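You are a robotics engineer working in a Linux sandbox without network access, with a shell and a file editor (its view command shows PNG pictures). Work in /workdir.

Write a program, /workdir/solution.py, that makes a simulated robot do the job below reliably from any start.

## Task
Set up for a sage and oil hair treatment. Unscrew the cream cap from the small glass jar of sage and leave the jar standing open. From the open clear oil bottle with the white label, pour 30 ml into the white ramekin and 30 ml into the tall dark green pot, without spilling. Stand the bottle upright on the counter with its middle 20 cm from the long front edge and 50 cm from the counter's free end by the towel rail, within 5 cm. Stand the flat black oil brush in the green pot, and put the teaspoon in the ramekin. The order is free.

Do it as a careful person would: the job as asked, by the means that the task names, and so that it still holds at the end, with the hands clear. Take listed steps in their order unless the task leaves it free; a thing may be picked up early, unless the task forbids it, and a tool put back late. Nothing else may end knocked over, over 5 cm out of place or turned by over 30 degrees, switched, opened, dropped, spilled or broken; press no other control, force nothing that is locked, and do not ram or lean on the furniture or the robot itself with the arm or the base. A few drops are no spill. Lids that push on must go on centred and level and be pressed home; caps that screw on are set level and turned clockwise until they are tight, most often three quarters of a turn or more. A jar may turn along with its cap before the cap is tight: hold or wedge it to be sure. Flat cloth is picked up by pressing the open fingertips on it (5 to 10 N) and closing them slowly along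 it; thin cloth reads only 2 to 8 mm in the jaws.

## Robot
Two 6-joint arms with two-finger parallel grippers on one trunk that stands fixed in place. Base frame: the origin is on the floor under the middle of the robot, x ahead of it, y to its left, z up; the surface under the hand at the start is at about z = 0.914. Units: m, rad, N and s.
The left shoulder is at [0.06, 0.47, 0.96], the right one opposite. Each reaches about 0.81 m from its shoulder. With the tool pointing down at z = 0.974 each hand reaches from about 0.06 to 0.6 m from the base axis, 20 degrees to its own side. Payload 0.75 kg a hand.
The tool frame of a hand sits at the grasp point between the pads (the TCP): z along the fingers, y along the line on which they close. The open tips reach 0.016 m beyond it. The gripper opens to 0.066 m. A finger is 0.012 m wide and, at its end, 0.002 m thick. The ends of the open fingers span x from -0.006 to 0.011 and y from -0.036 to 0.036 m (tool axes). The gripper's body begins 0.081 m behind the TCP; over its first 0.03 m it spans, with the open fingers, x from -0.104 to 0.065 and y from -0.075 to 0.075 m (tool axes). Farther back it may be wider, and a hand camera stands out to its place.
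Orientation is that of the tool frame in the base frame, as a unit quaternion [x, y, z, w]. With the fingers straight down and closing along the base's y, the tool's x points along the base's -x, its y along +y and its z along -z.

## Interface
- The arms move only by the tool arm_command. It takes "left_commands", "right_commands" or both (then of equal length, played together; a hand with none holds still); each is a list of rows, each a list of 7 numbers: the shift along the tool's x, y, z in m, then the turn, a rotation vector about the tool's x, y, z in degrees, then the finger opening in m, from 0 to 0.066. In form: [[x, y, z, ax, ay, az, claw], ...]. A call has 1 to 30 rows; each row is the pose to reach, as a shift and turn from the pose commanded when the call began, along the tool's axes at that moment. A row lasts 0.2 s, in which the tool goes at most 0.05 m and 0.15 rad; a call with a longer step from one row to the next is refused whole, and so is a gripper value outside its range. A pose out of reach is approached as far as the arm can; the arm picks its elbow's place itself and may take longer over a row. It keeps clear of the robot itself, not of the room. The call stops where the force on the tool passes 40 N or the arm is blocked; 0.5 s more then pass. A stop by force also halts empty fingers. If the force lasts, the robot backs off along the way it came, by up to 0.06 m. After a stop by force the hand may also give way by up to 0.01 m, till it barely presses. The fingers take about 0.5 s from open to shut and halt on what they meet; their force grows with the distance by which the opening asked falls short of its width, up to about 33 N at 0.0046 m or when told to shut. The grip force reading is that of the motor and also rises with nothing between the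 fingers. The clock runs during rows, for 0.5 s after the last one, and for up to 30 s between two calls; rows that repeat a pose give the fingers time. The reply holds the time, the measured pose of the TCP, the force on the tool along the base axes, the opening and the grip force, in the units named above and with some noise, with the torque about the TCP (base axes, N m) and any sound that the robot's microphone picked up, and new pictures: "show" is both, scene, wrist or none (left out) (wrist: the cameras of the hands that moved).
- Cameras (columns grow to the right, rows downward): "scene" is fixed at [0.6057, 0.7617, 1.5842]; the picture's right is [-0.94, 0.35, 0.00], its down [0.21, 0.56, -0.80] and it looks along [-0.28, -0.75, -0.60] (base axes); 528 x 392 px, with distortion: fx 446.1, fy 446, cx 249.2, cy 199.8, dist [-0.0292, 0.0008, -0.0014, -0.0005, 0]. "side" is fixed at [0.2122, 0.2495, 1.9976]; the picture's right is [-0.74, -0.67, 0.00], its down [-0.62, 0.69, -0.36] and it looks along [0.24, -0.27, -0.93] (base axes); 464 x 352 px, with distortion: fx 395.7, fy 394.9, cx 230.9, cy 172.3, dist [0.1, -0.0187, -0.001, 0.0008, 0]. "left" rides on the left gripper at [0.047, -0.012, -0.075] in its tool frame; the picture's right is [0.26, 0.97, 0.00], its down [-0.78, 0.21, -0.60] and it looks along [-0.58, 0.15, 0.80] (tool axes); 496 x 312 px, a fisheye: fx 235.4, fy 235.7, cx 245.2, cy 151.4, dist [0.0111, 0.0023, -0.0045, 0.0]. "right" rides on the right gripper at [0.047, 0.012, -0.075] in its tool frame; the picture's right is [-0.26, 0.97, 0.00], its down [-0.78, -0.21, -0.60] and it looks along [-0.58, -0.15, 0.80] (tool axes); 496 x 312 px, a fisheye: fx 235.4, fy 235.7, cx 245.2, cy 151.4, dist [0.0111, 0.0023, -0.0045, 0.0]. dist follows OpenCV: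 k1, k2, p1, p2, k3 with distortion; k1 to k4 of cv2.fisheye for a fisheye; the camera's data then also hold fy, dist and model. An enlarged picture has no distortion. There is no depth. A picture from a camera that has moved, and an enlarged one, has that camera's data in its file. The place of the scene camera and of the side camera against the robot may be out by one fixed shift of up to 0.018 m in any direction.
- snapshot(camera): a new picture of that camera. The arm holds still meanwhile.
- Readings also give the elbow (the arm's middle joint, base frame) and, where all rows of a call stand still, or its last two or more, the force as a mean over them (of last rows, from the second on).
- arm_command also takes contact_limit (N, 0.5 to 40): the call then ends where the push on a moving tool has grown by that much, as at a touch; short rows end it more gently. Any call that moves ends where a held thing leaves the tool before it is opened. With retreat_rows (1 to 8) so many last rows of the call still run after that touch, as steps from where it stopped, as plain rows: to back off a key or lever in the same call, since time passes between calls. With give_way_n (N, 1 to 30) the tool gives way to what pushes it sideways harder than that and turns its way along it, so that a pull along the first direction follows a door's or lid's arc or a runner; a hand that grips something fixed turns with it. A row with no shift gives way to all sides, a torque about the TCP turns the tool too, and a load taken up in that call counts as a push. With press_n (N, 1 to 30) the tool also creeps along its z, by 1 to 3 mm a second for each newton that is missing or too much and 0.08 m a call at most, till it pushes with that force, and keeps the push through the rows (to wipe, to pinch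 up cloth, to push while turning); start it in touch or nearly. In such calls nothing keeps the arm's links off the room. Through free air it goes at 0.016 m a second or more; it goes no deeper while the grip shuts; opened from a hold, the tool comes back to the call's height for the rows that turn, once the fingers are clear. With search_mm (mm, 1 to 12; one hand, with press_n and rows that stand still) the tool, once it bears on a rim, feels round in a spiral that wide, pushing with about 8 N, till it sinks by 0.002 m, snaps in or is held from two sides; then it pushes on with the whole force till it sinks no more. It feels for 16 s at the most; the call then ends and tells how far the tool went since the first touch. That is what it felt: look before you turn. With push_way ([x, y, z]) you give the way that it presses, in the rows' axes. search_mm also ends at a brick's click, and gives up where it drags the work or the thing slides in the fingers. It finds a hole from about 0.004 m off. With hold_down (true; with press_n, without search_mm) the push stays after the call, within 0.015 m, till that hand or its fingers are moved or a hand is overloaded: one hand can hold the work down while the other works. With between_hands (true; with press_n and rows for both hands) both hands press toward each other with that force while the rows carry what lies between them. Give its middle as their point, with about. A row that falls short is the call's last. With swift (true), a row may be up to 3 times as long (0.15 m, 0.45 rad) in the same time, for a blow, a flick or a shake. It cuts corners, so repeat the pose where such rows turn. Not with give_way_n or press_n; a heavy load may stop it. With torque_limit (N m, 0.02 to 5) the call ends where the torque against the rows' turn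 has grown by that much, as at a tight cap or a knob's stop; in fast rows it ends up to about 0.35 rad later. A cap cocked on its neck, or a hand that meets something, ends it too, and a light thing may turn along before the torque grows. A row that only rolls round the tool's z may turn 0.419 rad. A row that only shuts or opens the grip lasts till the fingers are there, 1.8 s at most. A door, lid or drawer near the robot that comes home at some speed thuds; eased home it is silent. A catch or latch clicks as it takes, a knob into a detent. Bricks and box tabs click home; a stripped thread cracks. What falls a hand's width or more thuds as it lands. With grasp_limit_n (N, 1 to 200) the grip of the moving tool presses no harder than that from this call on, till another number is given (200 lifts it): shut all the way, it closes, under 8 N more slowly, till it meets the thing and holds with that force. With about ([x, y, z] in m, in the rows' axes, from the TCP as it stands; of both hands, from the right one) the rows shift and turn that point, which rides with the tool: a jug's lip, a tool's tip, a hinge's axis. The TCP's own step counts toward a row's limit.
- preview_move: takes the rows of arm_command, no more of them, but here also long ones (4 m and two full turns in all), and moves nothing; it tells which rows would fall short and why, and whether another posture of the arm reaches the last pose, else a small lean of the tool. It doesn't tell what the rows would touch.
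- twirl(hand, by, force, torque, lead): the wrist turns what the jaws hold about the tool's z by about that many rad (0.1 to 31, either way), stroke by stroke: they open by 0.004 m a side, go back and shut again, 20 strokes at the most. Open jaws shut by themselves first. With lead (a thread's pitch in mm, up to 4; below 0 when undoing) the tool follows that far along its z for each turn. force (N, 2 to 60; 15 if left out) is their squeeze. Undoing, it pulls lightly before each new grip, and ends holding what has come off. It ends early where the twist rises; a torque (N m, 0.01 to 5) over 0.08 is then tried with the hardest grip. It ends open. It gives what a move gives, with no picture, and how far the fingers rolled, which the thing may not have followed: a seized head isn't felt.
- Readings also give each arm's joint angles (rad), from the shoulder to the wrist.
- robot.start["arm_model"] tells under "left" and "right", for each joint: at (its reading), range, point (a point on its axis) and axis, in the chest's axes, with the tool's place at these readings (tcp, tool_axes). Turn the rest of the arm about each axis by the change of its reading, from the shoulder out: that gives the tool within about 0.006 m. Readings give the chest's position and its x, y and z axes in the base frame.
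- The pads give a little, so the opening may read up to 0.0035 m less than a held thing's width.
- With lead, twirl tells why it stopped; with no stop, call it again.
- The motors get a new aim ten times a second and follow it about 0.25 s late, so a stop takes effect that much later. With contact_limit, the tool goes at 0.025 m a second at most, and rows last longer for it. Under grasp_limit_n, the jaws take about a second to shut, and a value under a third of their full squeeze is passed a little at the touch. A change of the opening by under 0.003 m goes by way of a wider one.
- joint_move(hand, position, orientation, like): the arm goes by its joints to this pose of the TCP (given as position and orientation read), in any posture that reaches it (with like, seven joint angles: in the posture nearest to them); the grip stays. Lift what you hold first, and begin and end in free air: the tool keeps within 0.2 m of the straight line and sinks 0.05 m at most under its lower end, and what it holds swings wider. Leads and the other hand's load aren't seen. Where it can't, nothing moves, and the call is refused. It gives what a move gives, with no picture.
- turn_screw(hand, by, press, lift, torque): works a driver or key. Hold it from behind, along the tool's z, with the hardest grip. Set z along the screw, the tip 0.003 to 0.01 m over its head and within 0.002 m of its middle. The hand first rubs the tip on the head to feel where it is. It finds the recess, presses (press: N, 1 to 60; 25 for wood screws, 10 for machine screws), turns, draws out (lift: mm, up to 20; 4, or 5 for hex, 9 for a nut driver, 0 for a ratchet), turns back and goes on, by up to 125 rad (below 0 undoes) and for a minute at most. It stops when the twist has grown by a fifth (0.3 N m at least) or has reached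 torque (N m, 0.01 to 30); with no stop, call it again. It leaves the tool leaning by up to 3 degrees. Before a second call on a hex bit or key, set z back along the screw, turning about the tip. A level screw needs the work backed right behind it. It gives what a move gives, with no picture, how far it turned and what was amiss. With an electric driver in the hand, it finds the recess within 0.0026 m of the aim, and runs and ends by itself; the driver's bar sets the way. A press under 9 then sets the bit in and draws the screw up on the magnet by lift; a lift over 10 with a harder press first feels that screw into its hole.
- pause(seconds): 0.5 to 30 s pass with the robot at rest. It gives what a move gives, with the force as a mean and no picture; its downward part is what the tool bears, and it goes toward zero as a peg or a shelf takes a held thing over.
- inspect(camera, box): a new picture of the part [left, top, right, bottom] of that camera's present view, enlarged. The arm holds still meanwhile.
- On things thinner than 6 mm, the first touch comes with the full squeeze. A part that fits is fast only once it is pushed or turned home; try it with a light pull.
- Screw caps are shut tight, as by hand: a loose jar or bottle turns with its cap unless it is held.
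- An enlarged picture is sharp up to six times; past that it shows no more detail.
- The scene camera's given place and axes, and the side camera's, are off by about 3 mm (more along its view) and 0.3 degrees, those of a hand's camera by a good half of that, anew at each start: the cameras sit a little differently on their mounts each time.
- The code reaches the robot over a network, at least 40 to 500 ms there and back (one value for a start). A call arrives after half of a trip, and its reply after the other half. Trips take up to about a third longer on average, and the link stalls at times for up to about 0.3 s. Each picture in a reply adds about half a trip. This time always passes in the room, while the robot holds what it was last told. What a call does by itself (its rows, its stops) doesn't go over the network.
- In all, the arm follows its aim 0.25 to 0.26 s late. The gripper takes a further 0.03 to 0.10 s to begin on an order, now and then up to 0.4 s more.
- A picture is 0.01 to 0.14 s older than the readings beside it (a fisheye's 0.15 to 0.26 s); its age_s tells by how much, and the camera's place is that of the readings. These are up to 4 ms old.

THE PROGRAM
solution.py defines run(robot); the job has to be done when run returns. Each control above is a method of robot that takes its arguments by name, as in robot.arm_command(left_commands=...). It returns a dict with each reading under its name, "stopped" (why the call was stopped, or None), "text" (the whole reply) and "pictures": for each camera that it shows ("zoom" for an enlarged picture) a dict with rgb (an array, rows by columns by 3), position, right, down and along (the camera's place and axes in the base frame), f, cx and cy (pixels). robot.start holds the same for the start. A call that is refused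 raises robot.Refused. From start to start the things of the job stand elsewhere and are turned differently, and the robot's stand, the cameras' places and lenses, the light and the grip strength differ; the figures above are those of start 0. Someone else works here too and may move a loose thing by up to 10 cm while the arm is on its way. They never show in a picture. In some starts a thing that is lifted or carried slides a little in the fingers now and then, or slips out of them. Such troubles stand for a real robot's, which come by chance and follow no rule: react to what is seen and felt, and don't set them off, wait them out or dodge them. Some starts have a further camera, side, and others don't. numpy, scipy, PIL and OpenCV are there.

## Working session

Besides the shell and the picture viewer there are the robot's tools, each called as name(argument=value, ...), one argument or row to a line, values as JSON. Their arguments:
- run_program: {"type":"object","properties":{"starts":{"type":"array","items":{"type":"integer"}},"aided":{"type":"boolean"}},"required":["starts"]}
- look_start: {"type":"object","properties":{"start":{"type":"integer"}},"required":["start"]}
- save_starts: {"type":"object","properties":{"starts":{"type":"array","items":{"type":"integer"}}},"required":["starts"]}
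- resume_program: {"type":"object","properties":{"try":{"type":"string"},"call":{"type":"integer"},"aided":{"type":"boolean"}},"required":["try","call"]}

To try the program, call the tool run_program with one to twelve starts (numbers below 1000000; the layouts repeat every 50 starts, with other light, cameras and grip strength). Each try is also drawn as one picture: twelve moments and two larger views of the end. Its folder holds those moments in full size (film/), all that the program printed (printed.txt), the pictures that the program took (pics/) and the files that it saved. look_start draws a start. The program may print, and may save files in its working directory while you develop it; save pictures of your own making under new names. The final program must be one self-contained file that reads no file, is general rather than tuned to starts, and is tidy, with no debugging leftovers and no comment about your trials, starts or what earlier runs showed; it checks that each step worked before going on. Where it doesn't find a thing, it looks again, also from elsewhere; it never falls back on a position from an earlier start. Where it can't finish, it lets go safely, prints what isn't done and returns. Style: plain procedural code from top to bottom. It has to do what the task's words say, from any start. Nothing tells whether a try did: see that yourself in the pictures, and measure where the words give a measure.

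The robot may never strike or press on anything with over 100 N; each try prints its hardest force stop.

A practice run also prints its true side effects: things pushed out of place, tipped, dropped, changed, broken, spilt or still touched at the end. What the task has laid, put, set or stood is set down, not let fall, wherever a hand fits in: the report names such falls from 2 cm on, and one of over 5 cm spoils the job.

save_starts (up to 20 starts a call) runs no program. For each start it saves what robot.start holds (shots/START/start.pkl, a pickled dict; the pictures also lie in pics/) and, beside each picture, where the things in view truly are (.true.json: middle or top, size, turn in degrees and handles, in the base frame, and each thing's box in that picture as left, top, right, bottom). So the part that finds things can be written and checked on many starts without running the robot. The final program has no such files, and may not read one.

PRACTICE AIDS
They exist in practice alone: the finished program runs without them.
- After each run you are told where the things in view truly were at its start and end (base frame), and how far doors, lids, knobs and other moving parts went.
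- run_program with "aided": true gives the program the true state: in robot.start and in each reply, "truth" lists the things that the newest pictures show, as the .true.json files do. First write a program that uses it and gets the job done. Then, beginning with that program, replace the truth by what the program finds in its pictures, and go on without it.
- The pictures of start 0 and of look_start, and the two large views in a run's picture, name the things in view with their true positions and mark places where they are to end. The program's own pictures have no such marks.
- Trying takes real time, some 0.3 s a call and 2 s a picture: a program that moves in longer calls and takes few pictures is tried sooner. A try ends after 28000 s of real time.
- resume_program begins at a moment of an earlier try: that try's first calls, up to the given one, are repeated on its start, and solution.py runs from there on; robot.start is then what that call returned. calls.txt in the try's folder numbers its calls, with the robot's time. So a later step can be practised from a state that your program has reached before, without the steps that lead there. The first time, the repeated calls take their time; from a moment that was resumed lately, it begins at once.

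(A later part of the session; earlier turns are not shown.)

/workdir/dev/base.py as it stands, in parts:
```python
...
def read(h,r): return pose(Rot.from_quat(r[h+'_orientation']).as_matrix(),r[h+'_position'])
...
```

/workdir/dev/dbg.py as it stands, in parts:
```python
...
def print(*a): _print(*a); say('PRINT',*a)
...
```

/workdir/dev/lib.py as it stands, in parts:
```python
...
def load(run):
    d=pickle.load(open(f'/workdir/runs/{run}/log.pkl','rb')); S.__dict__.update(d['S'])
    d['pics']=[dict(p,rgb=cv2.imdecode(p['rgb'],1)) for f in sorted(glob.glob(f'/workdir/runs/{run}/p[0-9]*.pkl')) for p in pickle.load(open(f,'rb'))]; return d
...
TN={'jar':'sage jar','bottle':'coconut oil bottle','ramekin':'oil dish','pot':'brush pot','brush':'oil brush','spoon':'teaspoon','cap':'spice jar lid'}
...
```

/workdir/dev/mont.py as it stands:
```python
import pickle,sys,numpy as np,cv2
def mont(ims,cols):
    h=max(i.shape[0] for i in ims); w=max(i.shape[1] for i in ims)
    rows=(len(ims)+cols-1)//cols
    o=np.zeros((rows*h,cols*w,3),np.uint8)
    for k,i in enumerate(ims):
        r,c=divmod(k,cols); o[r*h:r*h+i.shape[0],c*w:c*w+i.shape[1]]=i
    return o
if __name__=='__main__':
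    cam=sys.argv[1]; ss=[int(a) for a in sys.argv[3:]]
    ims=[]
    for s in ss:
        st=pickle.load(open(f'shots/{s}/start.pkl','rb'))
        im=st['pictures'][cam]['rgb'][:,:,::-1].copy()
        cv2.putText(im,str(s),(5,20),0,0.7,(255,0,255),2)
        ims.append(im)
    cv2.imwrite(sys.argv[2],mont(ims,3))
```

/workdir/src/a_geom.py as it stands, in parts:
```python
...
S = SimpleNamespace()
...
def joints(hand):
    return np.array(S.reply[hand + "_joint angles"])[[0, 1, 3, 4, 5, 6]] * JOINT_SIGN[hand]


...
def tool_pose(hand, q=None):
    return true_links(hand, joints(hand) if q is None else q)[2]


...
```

```bash
cd /workdir; python dev/judge.py 019 | grep -v REPLY | grep -E "^019|MOVED|SEARCH" | cut -c1-170; grep -vE "   fit|reg " runs/019_start282/trace.txt | cut -c1-190 | head -90
```

```text
019_start282 bottle 257 tilt 90 | brush 24 z1.015 | spoon 25 z0.955 | cap z0.922 | jar 3 | F 40 | {'ramekin': 0.0, 'pot': 0.0} True
      [217 p83 t390] SEARCH bottle true[-59, -70, 46] yaw153 tilt0/90
      [241 p99 t430] SEARCH bottle true[-58, -70, 46] yaw153 tilt0/90
      [276 p121 t488] SEARCH bottle true[-57, -70, 46] yaw153 tilt0/90
      [301 p137 t528] SEARCH bottle true[-58, -70, 46] yaw153 tilt0/90
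      [331 p156 t578] SEARCH bottle true[-57, -70, 46] yaw153 tilt0/90
      [356 p172 t619] SEARCH bottle true[-58, -70, 46] yaw153 tilt0/90
      [418 p202 t720] SEARCH spoon true[6, 3, -1] yaw4 tilt0/176
019_start284 bottle 4 tilt 0 | brush 23 z1.013 | spoon 35 z0.957 | cap z0.922 | jar 2 | F 34 | {'ramekin': 30.2, 'pot': 28.9} True
019_start285 bottle 4 tilt 0 | brush 23 z1.013 | spoon 37 z0.957 | cap z0.922 | jar 5 | F 35 | {'ramekin': 29.3, 'pot': 29.0} True
019_start286 bottle 5 tilt 0 | brush 23 z1.013 | spoon 34 z0.957 | cap z0.922 | jar 1 | F 35 | {'ramekin': 30.5, 'pot': 30.8} True
019_start287 bottle 4 tilt 0 | brush 23 z1.013 | spoon 31 z0.956 | cap z0.922 | jar 1 | F 35 | {'ramekin': 29.0, 'pot': 31.6} True
      [322 p122 t486] SEARCH open jar true[9, 1, 0] yaw51 tilt0/0
019_start288 bottle 12 tilt 0 | brush 24 z1.013 | spoon 37 z0.957 | cap z0.922 | jar 3 | F 34 | {'ramekin': 29.0, 'pot': 29.0} True
019_start290 bottle 4 tilt 0 | brush 23 z1.013 | spoon 34 z0.956 | cap z0.922 | jar 1 | F 34 | {'ramekin': 31.9, 'pot': 28.8} True
[0 p-1 t0] ===== survey the counter
[36 p19 t78] survey ['scene', 'side'] 0.399 0.328 [-0.001 -0.003] ['pot true[4, 4, 0] yaw12 tilt0/0', 'ramekin true[3, 1, 0] yaw-38 tilt0/0', 'jar true[5, 1, 0] yaw-172 tilt0/0', 'bottle tru
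[36 p19 t78] ===== pour 30 ml into the ramekin
[42 p22 t90] look_at bottle right d[0.6, 2.6, 0.0] r[0.0, 0.0, -0.5] true[4, 3, 0] yaw1 tilt0/0
[45 p23 t96] look_at bottle right d[3.4, -2.4, 0.0] r[0.0, 0.0, -4.5] true[7, 1, 0] yaw-4 tilt0/0
[47 p24 t102] look_at bottle right d[-2.3, 2.5, 0.0] r[0.0, 0.0, 3.5] true[5, 3, 0] yaw-0 tilt0/0
[49 p25 t108] look_at bottle right d[2.1, -2.7, 0.0] r[0.0, 0.0, -3.0] true[7, 1, 0] yaw-4 tilt0/0
[51 p26 t114] look_at bottle right d[-3.0, 1.9, 0.0] r[0.0, 0.0, 3.5] true[4, 3, 0] yaw-0 tilt0/0
[54 p27 t121] look_at bottle right d[2.7, -1.3, 0.0] r[0.0, 0.0, -4.4] true[7, 1, 0] yaw-4 tilt0/0
[54 p27 t121] PRINT While trying to pour 30 ml into the ramekin: the things keep moving.
[55 p27 t123] fingers right 0.066 0.0659 z 0.071 F [ -8.2 -11.6   1.7]
[62 p30 t138] look_at bottle right d[-2.6, 1.7, 0.0] r[0.0, 0.0, 5.7] true[4, 3, 0] yaw1 tilt0/0
[62 p30 t138] reach right [[21, 28, 89, 90, 38, -107], [26, 37, 72, 80, 34, -92]]
[66 p31 t143] look_at bottle right d[-0.6, -0.0, 0.0] r[0.0, 0.0, -1.0] true[4, 3, 0] yaw0 tilt0/0
[71 p31 t151]  glide right True [2.2 0.1 2.9]
[72 p31 t152] fingers right 0 0.0437 z 0.0509 F [-6.1 -4.4  2.9]
[75 p32 t156] in_hand right bottle d[-0.7, 0.1, 3.7] r[0.2, -0.0, 1.5] gap 0.0437 true[3, 3, 3] yaw2 tilt1/0
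[78 p34 t162] REPLY arm_command stopped in row 16 (right hand): the force on the tool passed its limit at 40 N (the readings are from after the stop); the commanded pose is now the measured 
[79 p34 t164] REPLY arm_command stopped in row 9 (right hand): the force on the tool passed its limit at 41 N (the readings are from after the stop); the commanded pose is now the measured o
[80 p34 t167] REPLY arm_command stopped in row 11 (right hand): the force on the tool passed its limit at 40 N (the readings are from after the stop); the commanded pose is now the measured 
[81 p34 t171] REPLY arm_command stopped in row 14 (right hand): the force on the tool passed its limit at 40 N (the readings are from after the stop); the commanded pose is now the measured 
[81 p34 t171] PRINT While trying to pour 30 ml into the ramekin: the right arm is held up.
[84 p36 t174] REPLY arm_command stopped in row 6 (right hand): the force on the tool passed its limit at 41 N (the readings are from after the stop); the commanded pose is now the measured o
[85 p36 t176] REPLY arm_command stopped in row 9 (right hand): the force on the tool passed its limit at 41 N (the readings are from after the stop); the commanded pose is now the measured o
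[86 p36 t179] REPLY arm_command stopped in row 11 (right hand): the force on the tool passed its limit at 40 N (the readings are from after the stop); the commanded pose is now the measured 
[87 p36 t183] REPLY arm_command stopped in row 14 (right hand): the force on the tool passed its limit at 40 N (the readings are from after the stop); the commanded pose is now the measured 
[87 p36 t183] PRINT The right hand cannot be drawn back: the right arm is held up.
[90 p38 t186] REPLY arm_command stopped in row 6 (right hand): the force on the tool passed its limit at 40 N (the readings are from after the stop); the commanded pose is now the measured o
[91 p38 t189] REPLY arm_command stopped in row 9 (right hand): the force on the tool passed its limit at 40 N (the readings are from after the stop); the commanded pose is now the measured o
[92 p38 t192] REPLY arm_command stopped in row 11 (right hand): the force on the tool passed its limit at 40 N (the readings are from after the stop); the commanded pose is now the measured 
[93 p38 t195] REPLY arm_command stopped in row 14 (right hand): the force on the tool passed its limit at 40 N (the readings are from after the stop); the commanded pose is now the measured 
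[93 p38 t195] PRINT The right hand cannot be drawn back: the right arm is held up.
[96 p40 t200] REPLY arm_command stopped in row 6 (right hand): the force on the tool passed its limit at 40 N (the readings are from after the stop); the commanded pose is now the measured o
[97 p40 t202] REPLY arm_command stopped in row 8 (right hand): the force on the tool passed its limit at 40 N (the readings are from after the stop); the commanded pose is now the measured o
[98 p40 t205] REPLY arm_command stopped in row 11 (right hand): the force on the tool passed its limit at 40 N (the readings are from after the stop); the commanded pose is now the measured 
[99 p40 t209] REPLY arm_command stopped in row 14 (right hand): the force on the tool passed its limit at 40 N (the readings are from after the stop); the commanded pose is now the measured 
[99 p40 t209] PRINT While trying to pour 30 ml into the ramekin: the right arm is held up.
[102 p42 t212] REPLY arm_command stopped in row 6 (right hand): the force on the tool passed its limit at 40 N (the readings are from after the stop); the commanded pose is now the measured 
[103 p42 t214] REPLY arm_command stopped in row 8 (right hand): the force on the tool passed its limit at 40 N (the readings are from after the stop); the commanded pose is now the measured 
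[104 p42 t217] REPLY arm_command stopped in row 11 (right hand): the force on the tool passed its limit at 40 N (the readings are from after the stop); the commanded pose is now the measured
[105 p42 t220] REPLY arm_command stopped in row 13 (right hand): the force on the tool passed its limit at 40 N (the readings are from after the stop); the commanded pose is now the measured
[105 p42 t220] PRINT The right hand cannot be drawn back: the right arm is held up.
[108 p44 t224] REPLY arm_command stopped in row 6 (right hand): the force on the tool passed its limit at 40 N (the readings are from after the stop); the commanded pose is now the measured 
[109 p44 t226] REPLY arm_command stopped in row 8 (right hand): the force on the tool passed its limit at 40 N (the readings are from after the stop); the commanded pose is now the measured 
[110 p44 t229] REPLY arm_command stopped in row 11 (right hand): the force on the tool passed its limit at 40 N (the readings are from after the stop); the commanded pose is now the measured
[111 p44 t232] REPLY arm_command stopped in row 13 (right hand): the force on the tool passed its limit at 40 N (the readings are from after the stop); the commanded pose is now the measured
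[111 p44 t232] PRINT The right hand cannot be drawn back: the right arm is held up.
[114 p46 t237] REPLY arm_command stopped in row 6 (right hand): the force on the tool passed its limit at 40 N (the readings are from after the stop); the commanded pose is now the measured 
[115 p46 t239] REPLY arm_command stopped in row 8 (right hand): the force on the tool passed its limit at 40 N (the readings are from after the stop); the commanded pose is now the measured 
[116 p46 t242] REPLY arm_command stopped in row 11 (right hand): the force on the tool passed its limit at 40 N (the readings are from after the stop); the commanded pose is now the measured
[117 p46 t246] REPLY arm_command stopped in row 14 (right hand): the force on the tool passed its limit at 40 N (the readings are from after the stop); the commanded pose is now the measured
[117 p46 t246] PRINT While trying to pour 30 ml into the ramekin: the right arm is held up.
[120 p48 t249] REPLY arm_command stopped in row 6 (right hand): the force on the tool passed its limit at 40 N (the readings are from after the stop); the commanded pose is now the measured 
[121 p48 t251] REPLY arm_command stopped in row 9 (right hand): the force on the tool passed its limit at 40 N (the readings are from after the stop); the commanded pose is now the measured 
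[122 p48 t254] REPLY arm_command stopped in row 11 (right hand): the force on the tool passed its limit at 40 N (the readings are from after the stop); the commanded pose is now the measured
[123 p48 t257] REPLY arm_command stopped in row 13 (right hand): the force on the tool passed its limit at 40 N (the readings are from after the stop); the commanded pose is now the measured
[123 p48 t257] PRINT The right hand cannot be drawn back: the right arm is held up.
[126 p50 t260] REPLY arm_command stopped in row 6 (right hand): the force on the tool passed its limit at 40 N (the readings are from after the stop); the commanded pose is now the measured 
[127 p50 t263] REPLY arm_command stopped in row 8 (right hand): the force on the tool passed its limit at 40 N (the readings are from after the stop); the commanded pose is now the measured 
[128 p50 t266] REPLY arm_command stopped in row 11 (right hand): the force on the tool passed its limit at 40 N (the readings are from after the stop); the commanded pose is now the measured
[129 p50 t269] REPLY arm_command stopped in row 13 (right hand): the force on the tool passed its limit at 40 N (the readings are from after the stop); the commanded pose is now the measured
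[129 p50 t269] PRINT The right hand cannot be drawn back: the right arm is held up.
[129 p50 t269] ===== pour 30 ml into the pot
[133 p52 t279] REPLY arm_command stopped in row 2 (right hand): the force on the tool passed its limit at 40 N (the readings are from after the stop); the commanded pose is now the measured 
[135 p52 t281] REPLY arm_command stopped in row 2 (right hand): the force on the tool passed its limit at 45 N (the readings are from after the stop); the commanded pose is now the measured 
[137 p52 t284] REPLY arm_command stopped in row 2 (right hand): the force on the tool passed its limit at 41 N (the readings are from after the stop); the commanded pose is now the measured 
[139 p53 t285] in_hand right bottle d[0.0, -0.0, 0.0] r[0.0, -0.0, -0.0] gap 0.0209 true[-20, -12, 89] yaw17 tilt6/6
[142 p55 t288] REPLY arm_command stopped in row 6 (right hand): the force on the tool passed its limit at 40 N (the readings are from after the stop); the commanded pose is now the measured 
[144 p55 t292] REPLY arm_command stopped in row 2 (right hand): the force on the tool passed its limit at 40 N (the readings are from after the stop); the commanded pose is now the measured 
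[146 p55 t295] REPLY arm_command stopped in row 2 (right hand): the force on the tool passed its limit at 40 N (the readings are from after the stop); the commanded pose is now the measured 
[148 p55 t297] REPLY arm_command stopped in row 2 (right hand): the force on the tool passed its limit at 40 N (the readings are from after the stop); the commanded pose is now the measured 
[150 p56 t298] in_hand right bottle d[0.0, -0.0, 0.0] r[0.0, -0.0, -0.0] gap 0.0211 true[-20, -13, 90] yaw17 tilt6/5
[153 p58 t302] REPLY arm_command stopped in row 6 (right hand): the force on the tool passed its limit at 46 N (the readings are from after the stop); the commanded pose is now the measured 
[155 p58 t306] REPLY arm_command stopped in row 2 (right hand): the force on the tool passed its limit at 40 N (the readings are from after the stop); the commanded pose is now the measured 
[157 p58 t308] REPLY arm_command stopped in row 2 (right hand): the force on the tool passed its limit at 43 N (the readings are from after the stop); the commanded pose is now the measured 
[159 p58 t311] REPLY arm_command stopped in row 2 (right hand): the force on the tool passed its limit at 41 N (the readings are from after the stop); the commanded pose is now the measured 
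[161 p59 t312] in_hand right bottle d[0.0, -0.0, 0.0] r[0.0, -0.0, -0.0] gap 0.0214 true[-21, -12, 90] yaw17 tilt6/6
[164 p61 t315] REPLY arm_command stopped in row 6 (right hand): the force on the tool passed its limit at 40 N (the readings are from after the stop); the commanded pose is now the measured 
[167 p61 t320] REPLY arm_command stopped in row 2 (right hand): the force on the tool passed its limit at 41 N (the readings are from after the stop); the commanded pose is now the measured 
[169 p61 t322] REPLY arm_command stopped in row 2 (right hand): the force on the tool passed its limit at 40 N (the readings are from after the stop); the commanded pose is now the measured 
[172 p62 t324] in_hand right bottle d[0.0, -0.0, 0.0] r[0.0, -0.0, -0.0] gap 0.0213 true[-19, -12, 91] yaw17 tilt5/4
[177 p64 t331] REPLY arm_command stopped in row 2 (right hand): the force on the tool passed its limit at 48 N (the readings are from after the stop); the commanded pose is now the measured 
[179 p64 t333] REPLY arm_command stopped in row 2 (right hand): the force on the tool passed its limit at 40 N (the readings are from after the stop); the commanded pose is now the measured 
[181 p64 t336] REPLY arm_command stopped in row 2 (right hand): the force on the tool passed its limit at 40 N (the readings are from after the stop); the commanded pose is now the measured 
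[182 p65 t336] in_hand right bottle d[0.0, -0.0, 0.0] r[0.0, -0.0, -0.0] gap 0.0214 true[-19, -12, 90] yaw17 tilt5/4
[186 p67 t340] REPLY arm_command stopped in row 2 (right hand): the force on the tool passed its limit at 40 N (the readings are from after the stop); the commanded pose is now the measured 
[188 p67 t343] REPLY arm_command stopped in row 2 (right hand): the force on the tool passed its limit at 40 N (the readings are from after the stop); the commanded pose is now the measured 
[190 p67 t345] REPLY arm_command stopped in row 2 (right hand): the force on the tool passed its limit at 40 N (the readings are from after the stop); the commanded pose is now the measured 
[192 p68 t346] in_hand right bottle d[0.0, -0.0, 0.0] r[0.0, -0.0, -0.0] gap 0.0213 true[-18, -13, 91] yaw17 tilt6/3
[194 p70 t346] PRINT While trying to pour 30 ml into the pot: the things keep moving.
```

View /workdir/runs/019_start282/film.png

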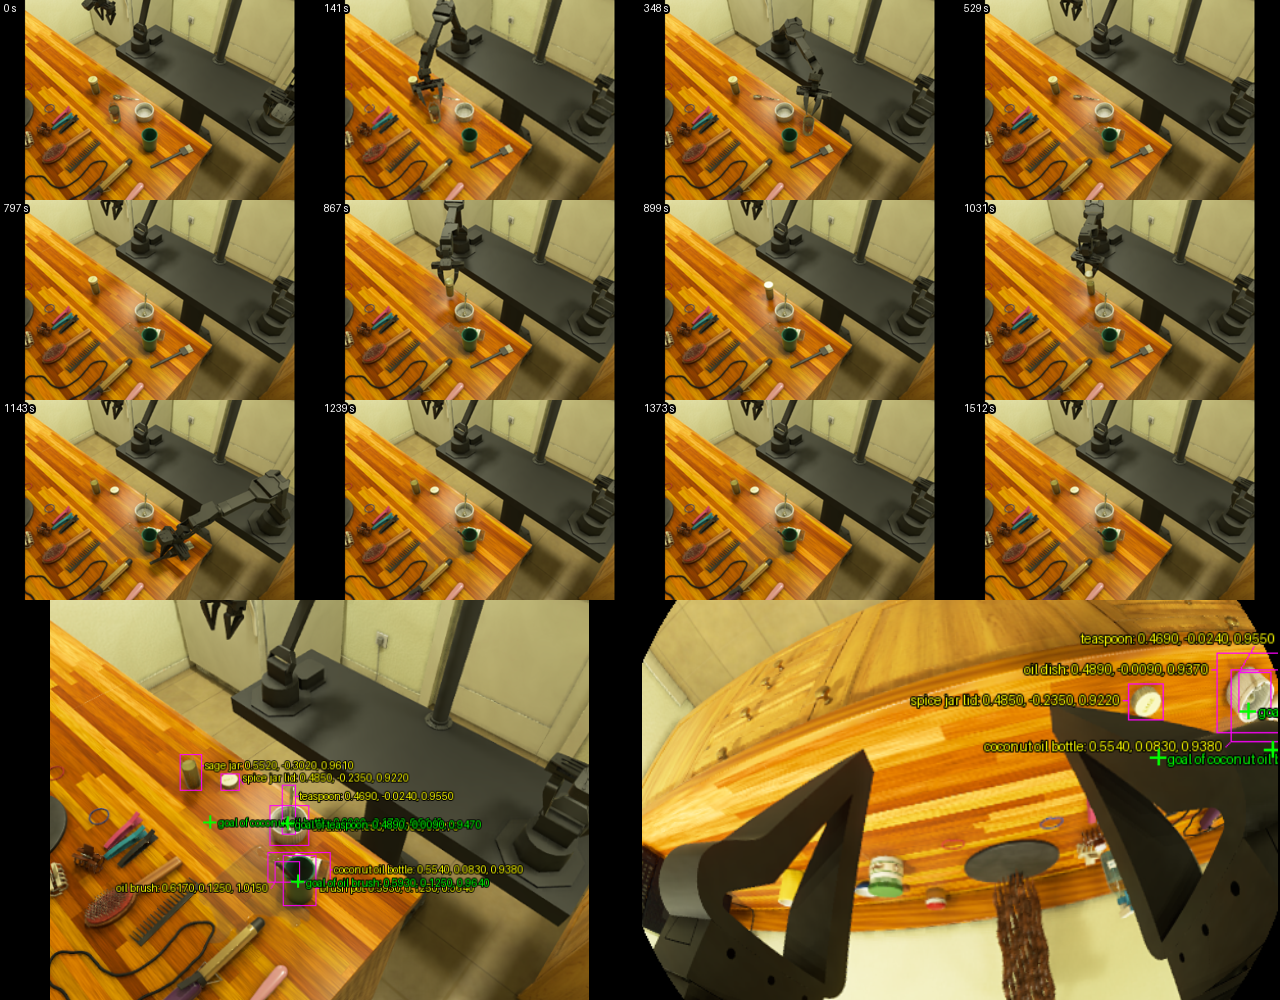

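```bash
cd /workdir; cat > dev/t1.py <<'EOF'
exec(open('/workdir/dev/lib.py').read())
d=load(sys.argv[1]); h=sys.argv[2]
for n in range(int(sys.argv[3]),int(sys.argv[4])):
    l=d['log'][n]; r=l['r']
    if l['control']=='arm_command':
        S.reply=r; rows=l['args'].get(h+'_commands'); t=[t for t in r.get('truth') or [] if t['name']==TN[sys.argv[5] if len(sys.argv)>5 else 'bottle']]
        print(n,len(rows or []),np.degrees(joints(h)).round().astype(int),'F',np.round(r[h+'_contact_force']).astype(int),'pos',tool_pose(h)[:3,3].round(3),'gap',r[h+'_finger_gap'],r['stopped'] and r['stopped'][11:17], 'oor' if 'out of reach' in r['text'] else '',t and (t[0]['centre'],t[0].get('tilt')))
EOF
python dev/t1.py 019_start282 right 70 94; echo; python dev/t1.py 019_start282 right 126 150; echo;  python dev/t1.py 019_start282 right 192 204; grep -vE "   fit|reg |REPLY" runs/019_start282/trace.txt | cut -c1-190 | sed -n '36,200p' | grep -vE "glide|fingers" | head -70
```

```text
70 1 [  26   39   73   86   33 -100] F [-16  -8   3] pos [ 0.61  -0.081  0.964] gap 0.0659 None  ([0.601, -0.09, 0.984], 0)
71 2 [  26   40   73   87   33 -101] F [-6 -4  3] pos [ 0.609 -0.079  0.964] gap 0.0437 None  ([0.602, -0.09, 0.984], 0)
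72 8 [ 26  38  72  80  34 -93] F [ 4  3 -9] pos [ 0.607 -0.079  0.977] gap 0.0437 None  ([0.6, -0.089, 0.997], 1)
73 1 [ 26  37  72  80  34 -93] F [  3   0 -10] pos [ 0.607 -0.079  0.993] gap 0.0437 None  ([0.6, -0.089, 1.014], 0)
77 16 [  10    7  112   90   60 -119] F [-1 -2  0] pos [ 0.47  -0.224  1.057] gap 0.021 row 16  ([0.477, -0.2, 0.992], 16)
78 9 [  10    6  112   90   60 -120] F [-4 -1  0] pos [ 0.469 -0.225  1.057] gap 0.021 row 9   ([0.477, -0.201, 0.992], 17)
79 11 [  10    6  112   91   60 -120] F [-2  0 -2] pos [ 0.47  -0.226  1.056] gap 0.021 row 11  ([0.477, -0.201, 0.992], 17)
80 14 [  10    6  112   91   60 -120] F [-3 -1 -1] pos [ 0.47  -0.225  1.057] gap 0.021 row 14  ([0.477, -0.201, 0.992], 17)
83 6 [  10    6  113   91   60 -121] F [-2  0 -1] pos [ 0.469 -0.226  1.056] gap 0.021 row 6   ([0.477, -0.201, 0.992], 18)
84 9 [  10    6  113   91   60 -121] F [-3 -1 -1] pos [ 0.469 -0.226  1.056] gap 0.021 row 9   ([0.477, -0.201, 0.992], 18)
85 11 [   9    6  113   91   60 -121] F [-2  0 -2] pos [ 0.469 -0.226  1.057] gap 0.021 row 11  ([0.477, -0.201, 0.992], 18)
86 14 [  10    6  113   91   60 -121] F [-2  0 -2] pos [ 0.468 -0.226  1.056] gap 0.021 row 14  ([0.477, -0.201, 0.992], 18)
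89 6 [   9    6  113   91   60 -121] F [-2 -1 -1] pos [ 0.469 -0.227  1.055] gap 0.021 row 6   ([0.477, -0.201, 0.992], 18)
90 9 [   9    6  113   91   60 -121] F [-2  0 -1] pos [ 0.469 -0.227  1.056] gap 0.021 row 9   ([0.477, -0.201, 0.992], 18)
91 11 [   9    6  113   91   60 -121] F [-2  0 -3] pos [ 0.468 -0.227  1.056] gap 0.021 row 11  ([0.477, -0.201, 0.992], 19)
92 14 [   9    6  113   91   60 -121] F [-2 -1 -1] pos [ 0.468 -0.227  1.056] gap 0.021 row 14  ([0.477, -0.201, 0.992], 19)

126 8 [   9    6  113   91   60 -122] F [-2  0 -1] pos [ 0.467 -0.228  1.055] gap 0.021 row 8   ([0.477, -0.202, 0.991], 19)
127 11 [   9    6  113   90   60 -121] F [-1  0 -2] pos [ 0.467 -0.228  1.055] gap 0.021 row 11  ([0.477, -0.202, 0.992], 19)
128 13 [   9    6  113   91   60 -122] F [-2  0 -2] pos [ 0.467 -0.228  1.055] gap 0.021 row 13  ([0.477, -0.202, 0.992], 19)
131 30 [  63   47   46  115  -34 -110] F [ -6 -20  17] pos [0.471 0.126 1.054] gap 0.021 None  ([0.484, 0.133, 0.986], 6)
132 2 [  63   47   46  116  -34 -110] F [ 0  1 -1] pos [0.472 0.126 1.052] gap 0.021 row 2   ([0.484, 0.133, 0.986], 6)
133 2 [  63   47   46  115  -34 -110] F [ 8 14 22] pos [0.47  0.125 1.053] gap 0.021 None  ([0.484, 0.132, 0.986], 6)
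134 2 [  63   47   46  115  -34 -110] F [ 0 -1 -1] pos [0.47  0.127 1.053] gap 0.0213 row 2   ([0.484, 0.133, 0.986], 6)
135 2 [  63   47   47  115  -34 -110] F [ 5  9 23] pos [0.471 0.126 1.052] gap 0.0212 None  ([0.484, 0.133, 0.986], 6)
136 2 [  63   46   47  115  -33 -110] F [-2 -6 -2] pos [0.472 0.126 1.053] gap 0.0212 row 2   ([0.484, 0.133, 0.986], 6)
137 2 [  63   46   47  115  -34 -109] F [ 2 -1 20] pos [0.471 0.125 1.053] gap 0.0209 None  ([0.484, 0.132, 0.986], 6)
141 6 [  63   46   46  116  -34 -110] F [4 6 2] pos [0.471 0.125 1.053] gap 0.0217 row 6   ([0.484, 0.132, 0.986], 6)
142 8 [  63   46   47  115  -34 -110] F [ -6 -17  15] pos [0.47  0.125 1.052] gap 0.0209 None  ([0.484, 0.132, 0.986], 6)
143 2 [  63   46   46  116  -34 -110] F [ 0 -3 -1] pos [0.471 0.125 1.054] gap 0.0214 row 2   ([0.484, 0.133, 0.986], 6)
144 2 [  63   46   46  116  -34 -110] F [ 4  5 21] pos [0.47  0.126 1.053] gap 0.021 None  ([0.483, 0.133, 0.986], 6)
145 2 [  63   46   46  116  -33 -110] F [ 0 -1 -1] pos [0.471 0.126 1.053] gap 0.0214 row 2   ([0.483, 0.133, 0.986], 6)
146 2 [  63   46   47  115  -33 -110] F [ -6 -18  18] pos [0.471 0.126 1.053] gap 0.0211 None  ([0.483, 0.133, 0.986], 6)
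147 2 [  63   47   46  116  -33 -111] F [-1 -2 -1] pos [0.472 0.127 1.054] gap 0.0215 row 2   ([0.484, 0.134, 0.986], 5)
148 2 [  63   47   46  115  -34 -110] F [ 5  6 22] pos [0.472 0.125 1.053] gap 0.0211 None  ([0.484, 0.133, 0.986], 5)

196 16 [  54   47   52  114  -45 -102] F [-8 -9 -2] pos [0.56  0.011 1.   ] gap 0.0001 row 10  ([0.554, 0.083, 0.938], 90)
197 2 [  54   47   51  115  -45 -103] F [ -9 -14  -3] pos [0.559 0.014 1.004] gap 0.025 None  ([0.554, 0.083, 0.938], 90)
198 10 [ 60  35  67 110 -47 -94] F [12 19 -2] pos [0.496 0.004 1.032] gap 0.025 None  ([0.554, 0.083, 0.938], 90)
199 30 [ -4 -35 101   3  99  -4] F [9 1 8] pos [ 0.269 -0.474  1.174] gap 0.066 None  ([0.554, 0.083, 0.938], 90)
[217 p83 t390] SEARCH bottle true[-59, -70, 46] yaw153 tilt0/90
[223 p88 t396] check_place bottle d[0.0, 0.0, 0.0] r[0.0, 0.0, 0.0] true[-59, -70, 46] yaw153 tilt0/90
[223 p88 t396] PRINT While trying to pour 30 ml into the pot: the bottle is no longer where it was.
[241 p99 t430] SEARCH bottle true[-58, -70, 46] yaw153 tilt0/90
[248 p104 t437] check_place bottle d[-1.6, -0.3, 0.0] r[0.0, 0.0, 0.0] true[-60, -70, 46] yaw153 tilt0/90
[248 p104 t437] PRINT While trying to pour 30 ml into the pot: the bottle is no longer where it was.
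[276 p121 t488] SEARCH bottle true[-57, -70, 46] yaw153 tilt0/90
[283 p126 t495] check_place bottle d[3.2, -8.1, 0.0] r[0.0, 0.0, 0.0] true[-54, -78, 46] yaw153 tilt0/90
[283 p126 t495] PRINT While trying to pour 30 ml into the pot: the bottle is no longer where it was.
[284 p126 t501] ===== stand the bottle at its place
[301 p137 t528] SEARCH bottle true[-58, -70, 46] yaw153 tilt0/90
[308 p142 t535] check_place bottle d[-3.5, -6.2, 0.0] r[0.0, 0.0, 0.0] true[-62, -76, 46] yaw153 tilt0/90
[308 p142 t535] PRINT While trying to stand the bottle at its place: the bottle is no longer where it was.
[331 p156 t578] SEARCH bottle true[-57, -70, 46] yaw153 tilt0/90
[338 p161 t585] check_place bottle d[-4.6, -6.3, 0.0] r[0.0, 0.0, 0.0] true[-62, -76, 46] yaw153 tilt0/90
[338 p161 t585] PRINT While trying to stand the bottle at its place: the bottle is no longer where it was.
[356 p172 t619] SEARCH bottle true[-58, -70, 46] yaw153 tilt0/90
[363 p177 t626] check_place bottle d[-3.6, -6.2, 0.0] r[0.0, 0.0, 0.0] true[-62, -76, 46] yaw153 tilt0/90
[363 p177 t626] PRINT While trying to stand the bottle at its place: the bottle is no longer where it was.
[391 p194 t677] PRINT While trying to stand the bottle at its place: the bottle cannot be found.
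[391 p194 t677] ===== put the teaspoon in the ramekin
[396 p197 t692] look_at spoon right d[-1.2, -1.3, 0.0] r[0.0, 0.0, -2.3] true[3, 1, 0] yaw-1 tilt0/18
[396 p197 t692] reach right [[34, 37, 48, 13, 97, 90], [36, 37, 55, 13, 90, 90]]
[400 p198 t698] look_at spoon right d[1.5, 0.6, 0.0] r[0.0, 0.0, -0.1] true[5, 1, 0] yaw-1 tilt0/18
[418 p202 t720] SEARCH spoon true[6, 3, -1] yaw4 tilt0/176
[425 p207 t737] check_place spoon d[0.9, 0.0, 0.0] r[0.0, 0.0, 0.2] true[7, 3, -1] yaw4 tilt0/176
[425 p207 t737] look_at spoon right d[0.9, 0.0, 0.0] r[0.0, 0.0, 0.2] true[7, 3, -1] yaw4 tilt0/176
[425 p207 t737] reach right [[66, 31, 75, -49, 78, 97], [60, 33, 74, -50, 72, 94]]
[436 p210 t749] check_place spoon d[-0.9, 0.4, 0.0] r[0.0, 0.0, -0.5] true[6, 3, -1] yaw4 tilt0/176
[436 p210 t749] look_at spoon right d[-0.9, 0.4, 0.0] r[0.0, 0.0, -0.5] true[6, 3, -1] yaw4 tilt0/176
[448 p211 t764] in_hand right spoon d[0.0, 0.0, 0.0] r[0.0, -0.0, 0.0] gap 0.0063 true[5, 2, -5] yaw1 tilt1/175
[453 p214 t770] in_hand right spoon d[13.3, 1.8, 12.0] r[-0.6, 3.2, 0.5] gap 0.0062 true[14, 14, 1] yaw2 tilt34/145
[455 p216 t770] check_place ramekin d[0.4, 0.8, 0.0] r[0.0, 0.0, 0.0] true[3, 2, 0] yaw-38 tilt0/0
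[458 p217 t774] in_hand right spoon d[-0.0, 0.0, -0.0] r[-0.0, -0.0, 0.0] gap 0.0062 true[14, 13, 1] yaw1 tilt29/149
[460 p219 t774] check_place ramekin d[0.2, 0.3, 0.0] r[0.0, 0.0, 0.0] true[4, 2, 0] yaw-38 tilt0/0
[460 p219 t774] reach right [[49, 21, 66, -2, 74, 8], [49, 22, 75, -2, 64, 9]]
[477 p221 t796] LEAN spoon 0.904 2
[477 p221 t796] ===== unscrew the jar's cap
[482 p224 t802] look_at jar right d[-1.4, 0.6, 0.0] r[0.0, 0.0, 0.0] true[3, 2, 0] yaw-172 tilt0/0
[482 p224 t802] reach right [[20, 0, 99, -4, 43, 6], [19, 9, 92, -4, 41, 6]]
[485 p225 t805] look_at jar right d[-0.3, 0.2, 0.0] r[0.0, 0.0, 0.0] true[3, 2, 0] yaw-172 tilt0/0
[491 p226 t815] in_hand right jar d[-0.0, 0.0, 0.0] r[-0.0, -0.0, 0.0] gap 0.0435 true[4, 3, -1] yaw-172 tilt0/1
[495 p229 t820] in_hand right jar d[-0.0, 0.0, 0.0] r[-0.0, -0.0, 0.0] gap 0.0435 true[3, 2, 0] yaw-172 tilt1/2
[497 p231 t820] PRINT While trying to unscrew the jar's cap: the right hand has no room or reach.
[502 p234 t825] in_hand right jar d[-0.0, 0.0, 0.0] r[-0.0, -0.0, 0.0] gap 0.0435 true[4, 2, 0] yaw-172 tilt0/1
[504 p236 t825] reach right [[42, 8, 94, -12, 42, 17], [42, 9, 98, -13, 37, 19]]
[522 p239 t850] look_at jar right d[-4.6, -2.3, 0.0] r[0.0, 0.0, 0.0] true[2, 2, 0] yaw-172 tilt0/0
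[522 p239 t850] reach right [[37, 9, 80, 4, 68, -10], [38, 15, 78, 4, 64, -9]]
[527 p240 t855] look_at jar right d[1.9, 0.0, 0.0] r[0.0, 0.0, 0.0] true[4, 2, 0] yaw-172 tilt0/0
[535 p241 t867] in_hand right jar d[-0.0, -0.0, 0.0] r[-0.0, -0.0, -0.0] gap 0.0432 true[3, 3, -1] yaw-172 tilt1/1
[539 p244 t870] in_hand right jar d[-0.0, -0.0, 0.0] r[-0.0, -0.0, -0.0] gap 0.0432 true[3, 3, -2] yaw-172 tilt1/1
[541 p246 t870] PRINT While trying to unscrew the jar's cap: the right hand has no room or reach.
[546 p249 t876] in_hand right jar d[-0.0, -0.0, 0.0] r[-0.0, -0.0, -0.0] gap 0.0432 true[4, 3, -1] yaw-172 tilt1/2
[548 p251 t876] reach right [[38, 15, 79, 4, 64, -9], [38, 15, 84, 4, 58, -10]]
[569 p254 t904] look_at jar right d[-2.1, -1.8, 0.0] r[0.0, 0.0, -0.0] true[3, 1, 0] yaw-172 tilt0/0
[569 p254 t904] reach right [[37, 9, 80, 4, 68, -10], [37, 15, 78, 4, 64, -9]]
[574 p255 t909] look_at jar right d[0.4, 0.4, 0.0] r[0.0, 0.0, -0.0] true[3, 2, 0] yaw-172 tilt0/0
[582 p256 t919] in_hand right jar d[0.0, -0.0, 0.0] r[0.0, 0.0, 0.0] gap 0.0442 true[6, 2, 0] yaw-172 tilt0/0
[586 p259 t923] in_hand right jar d[0.0, -0.0, 0.0] r[0.0, 0.0, 0.0] gap 0.0442 true[6, 3, 1] yaw-172 tilt0/0
[588 p261 t923] reach right [[38, 9, 87, 4, 62, -9], [38, 10, 91, 4, 56, -10]]
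[606 p264 t950] look_at jar left d[-4.1, 1.8, 0.0] r[0.0, 0.0, -0.0] true[3, 6, 0] yaw-171 tilt0/0
[606 p264 t950] reach left [[-76, 51, 69, -68, -57, 53], [-70, 59, 46, -75, -48, 68]]
[615 p265 t959] look_at jar left d[-0.9, -0.1, 0.0] r[0.0, 0.0, -0.0] true[2, 5, 0] yaw-171 tilt0/0
[625 p268 t970] look_at jar right d[-1.5, -5.0, 0.0] r[0.0, 0.0, -0.0] true[2, 0, 0] yaw-171 tilt0/0
[625 p268 t970] reach right [[39, 27, 52, 1, 102, -22], [39, 27, 55, 1, 100, -22]]
[629 p269 t974] look_at jar right d[0.1, 0.8, 0.0] r[0.0, 0.0, -0.0] true[2, 1, 0] yaw-171 tilt0/0
[635 p269 t993]  roll right [167.8 167.6] [[432, -161, 1017], [437, -161, 958]] 0.0654
[642 p269 t1011]  roll right [-167.8 -167.3] [[435, -162, 1021], [437, -161, 959]] 0.0439
[654 p272 t1036] in_hand right cap d[0.0, 0.0, 0.0] r[0.0, 0.0, 0.0] gap 0.0439 true[5, 2, 3] yaw44 tilt0/1
[656 p274 t1036] reach right [[28, 28, 68, 1, 85, -138], [28, 29, 72, 1, 80, -138]]
```

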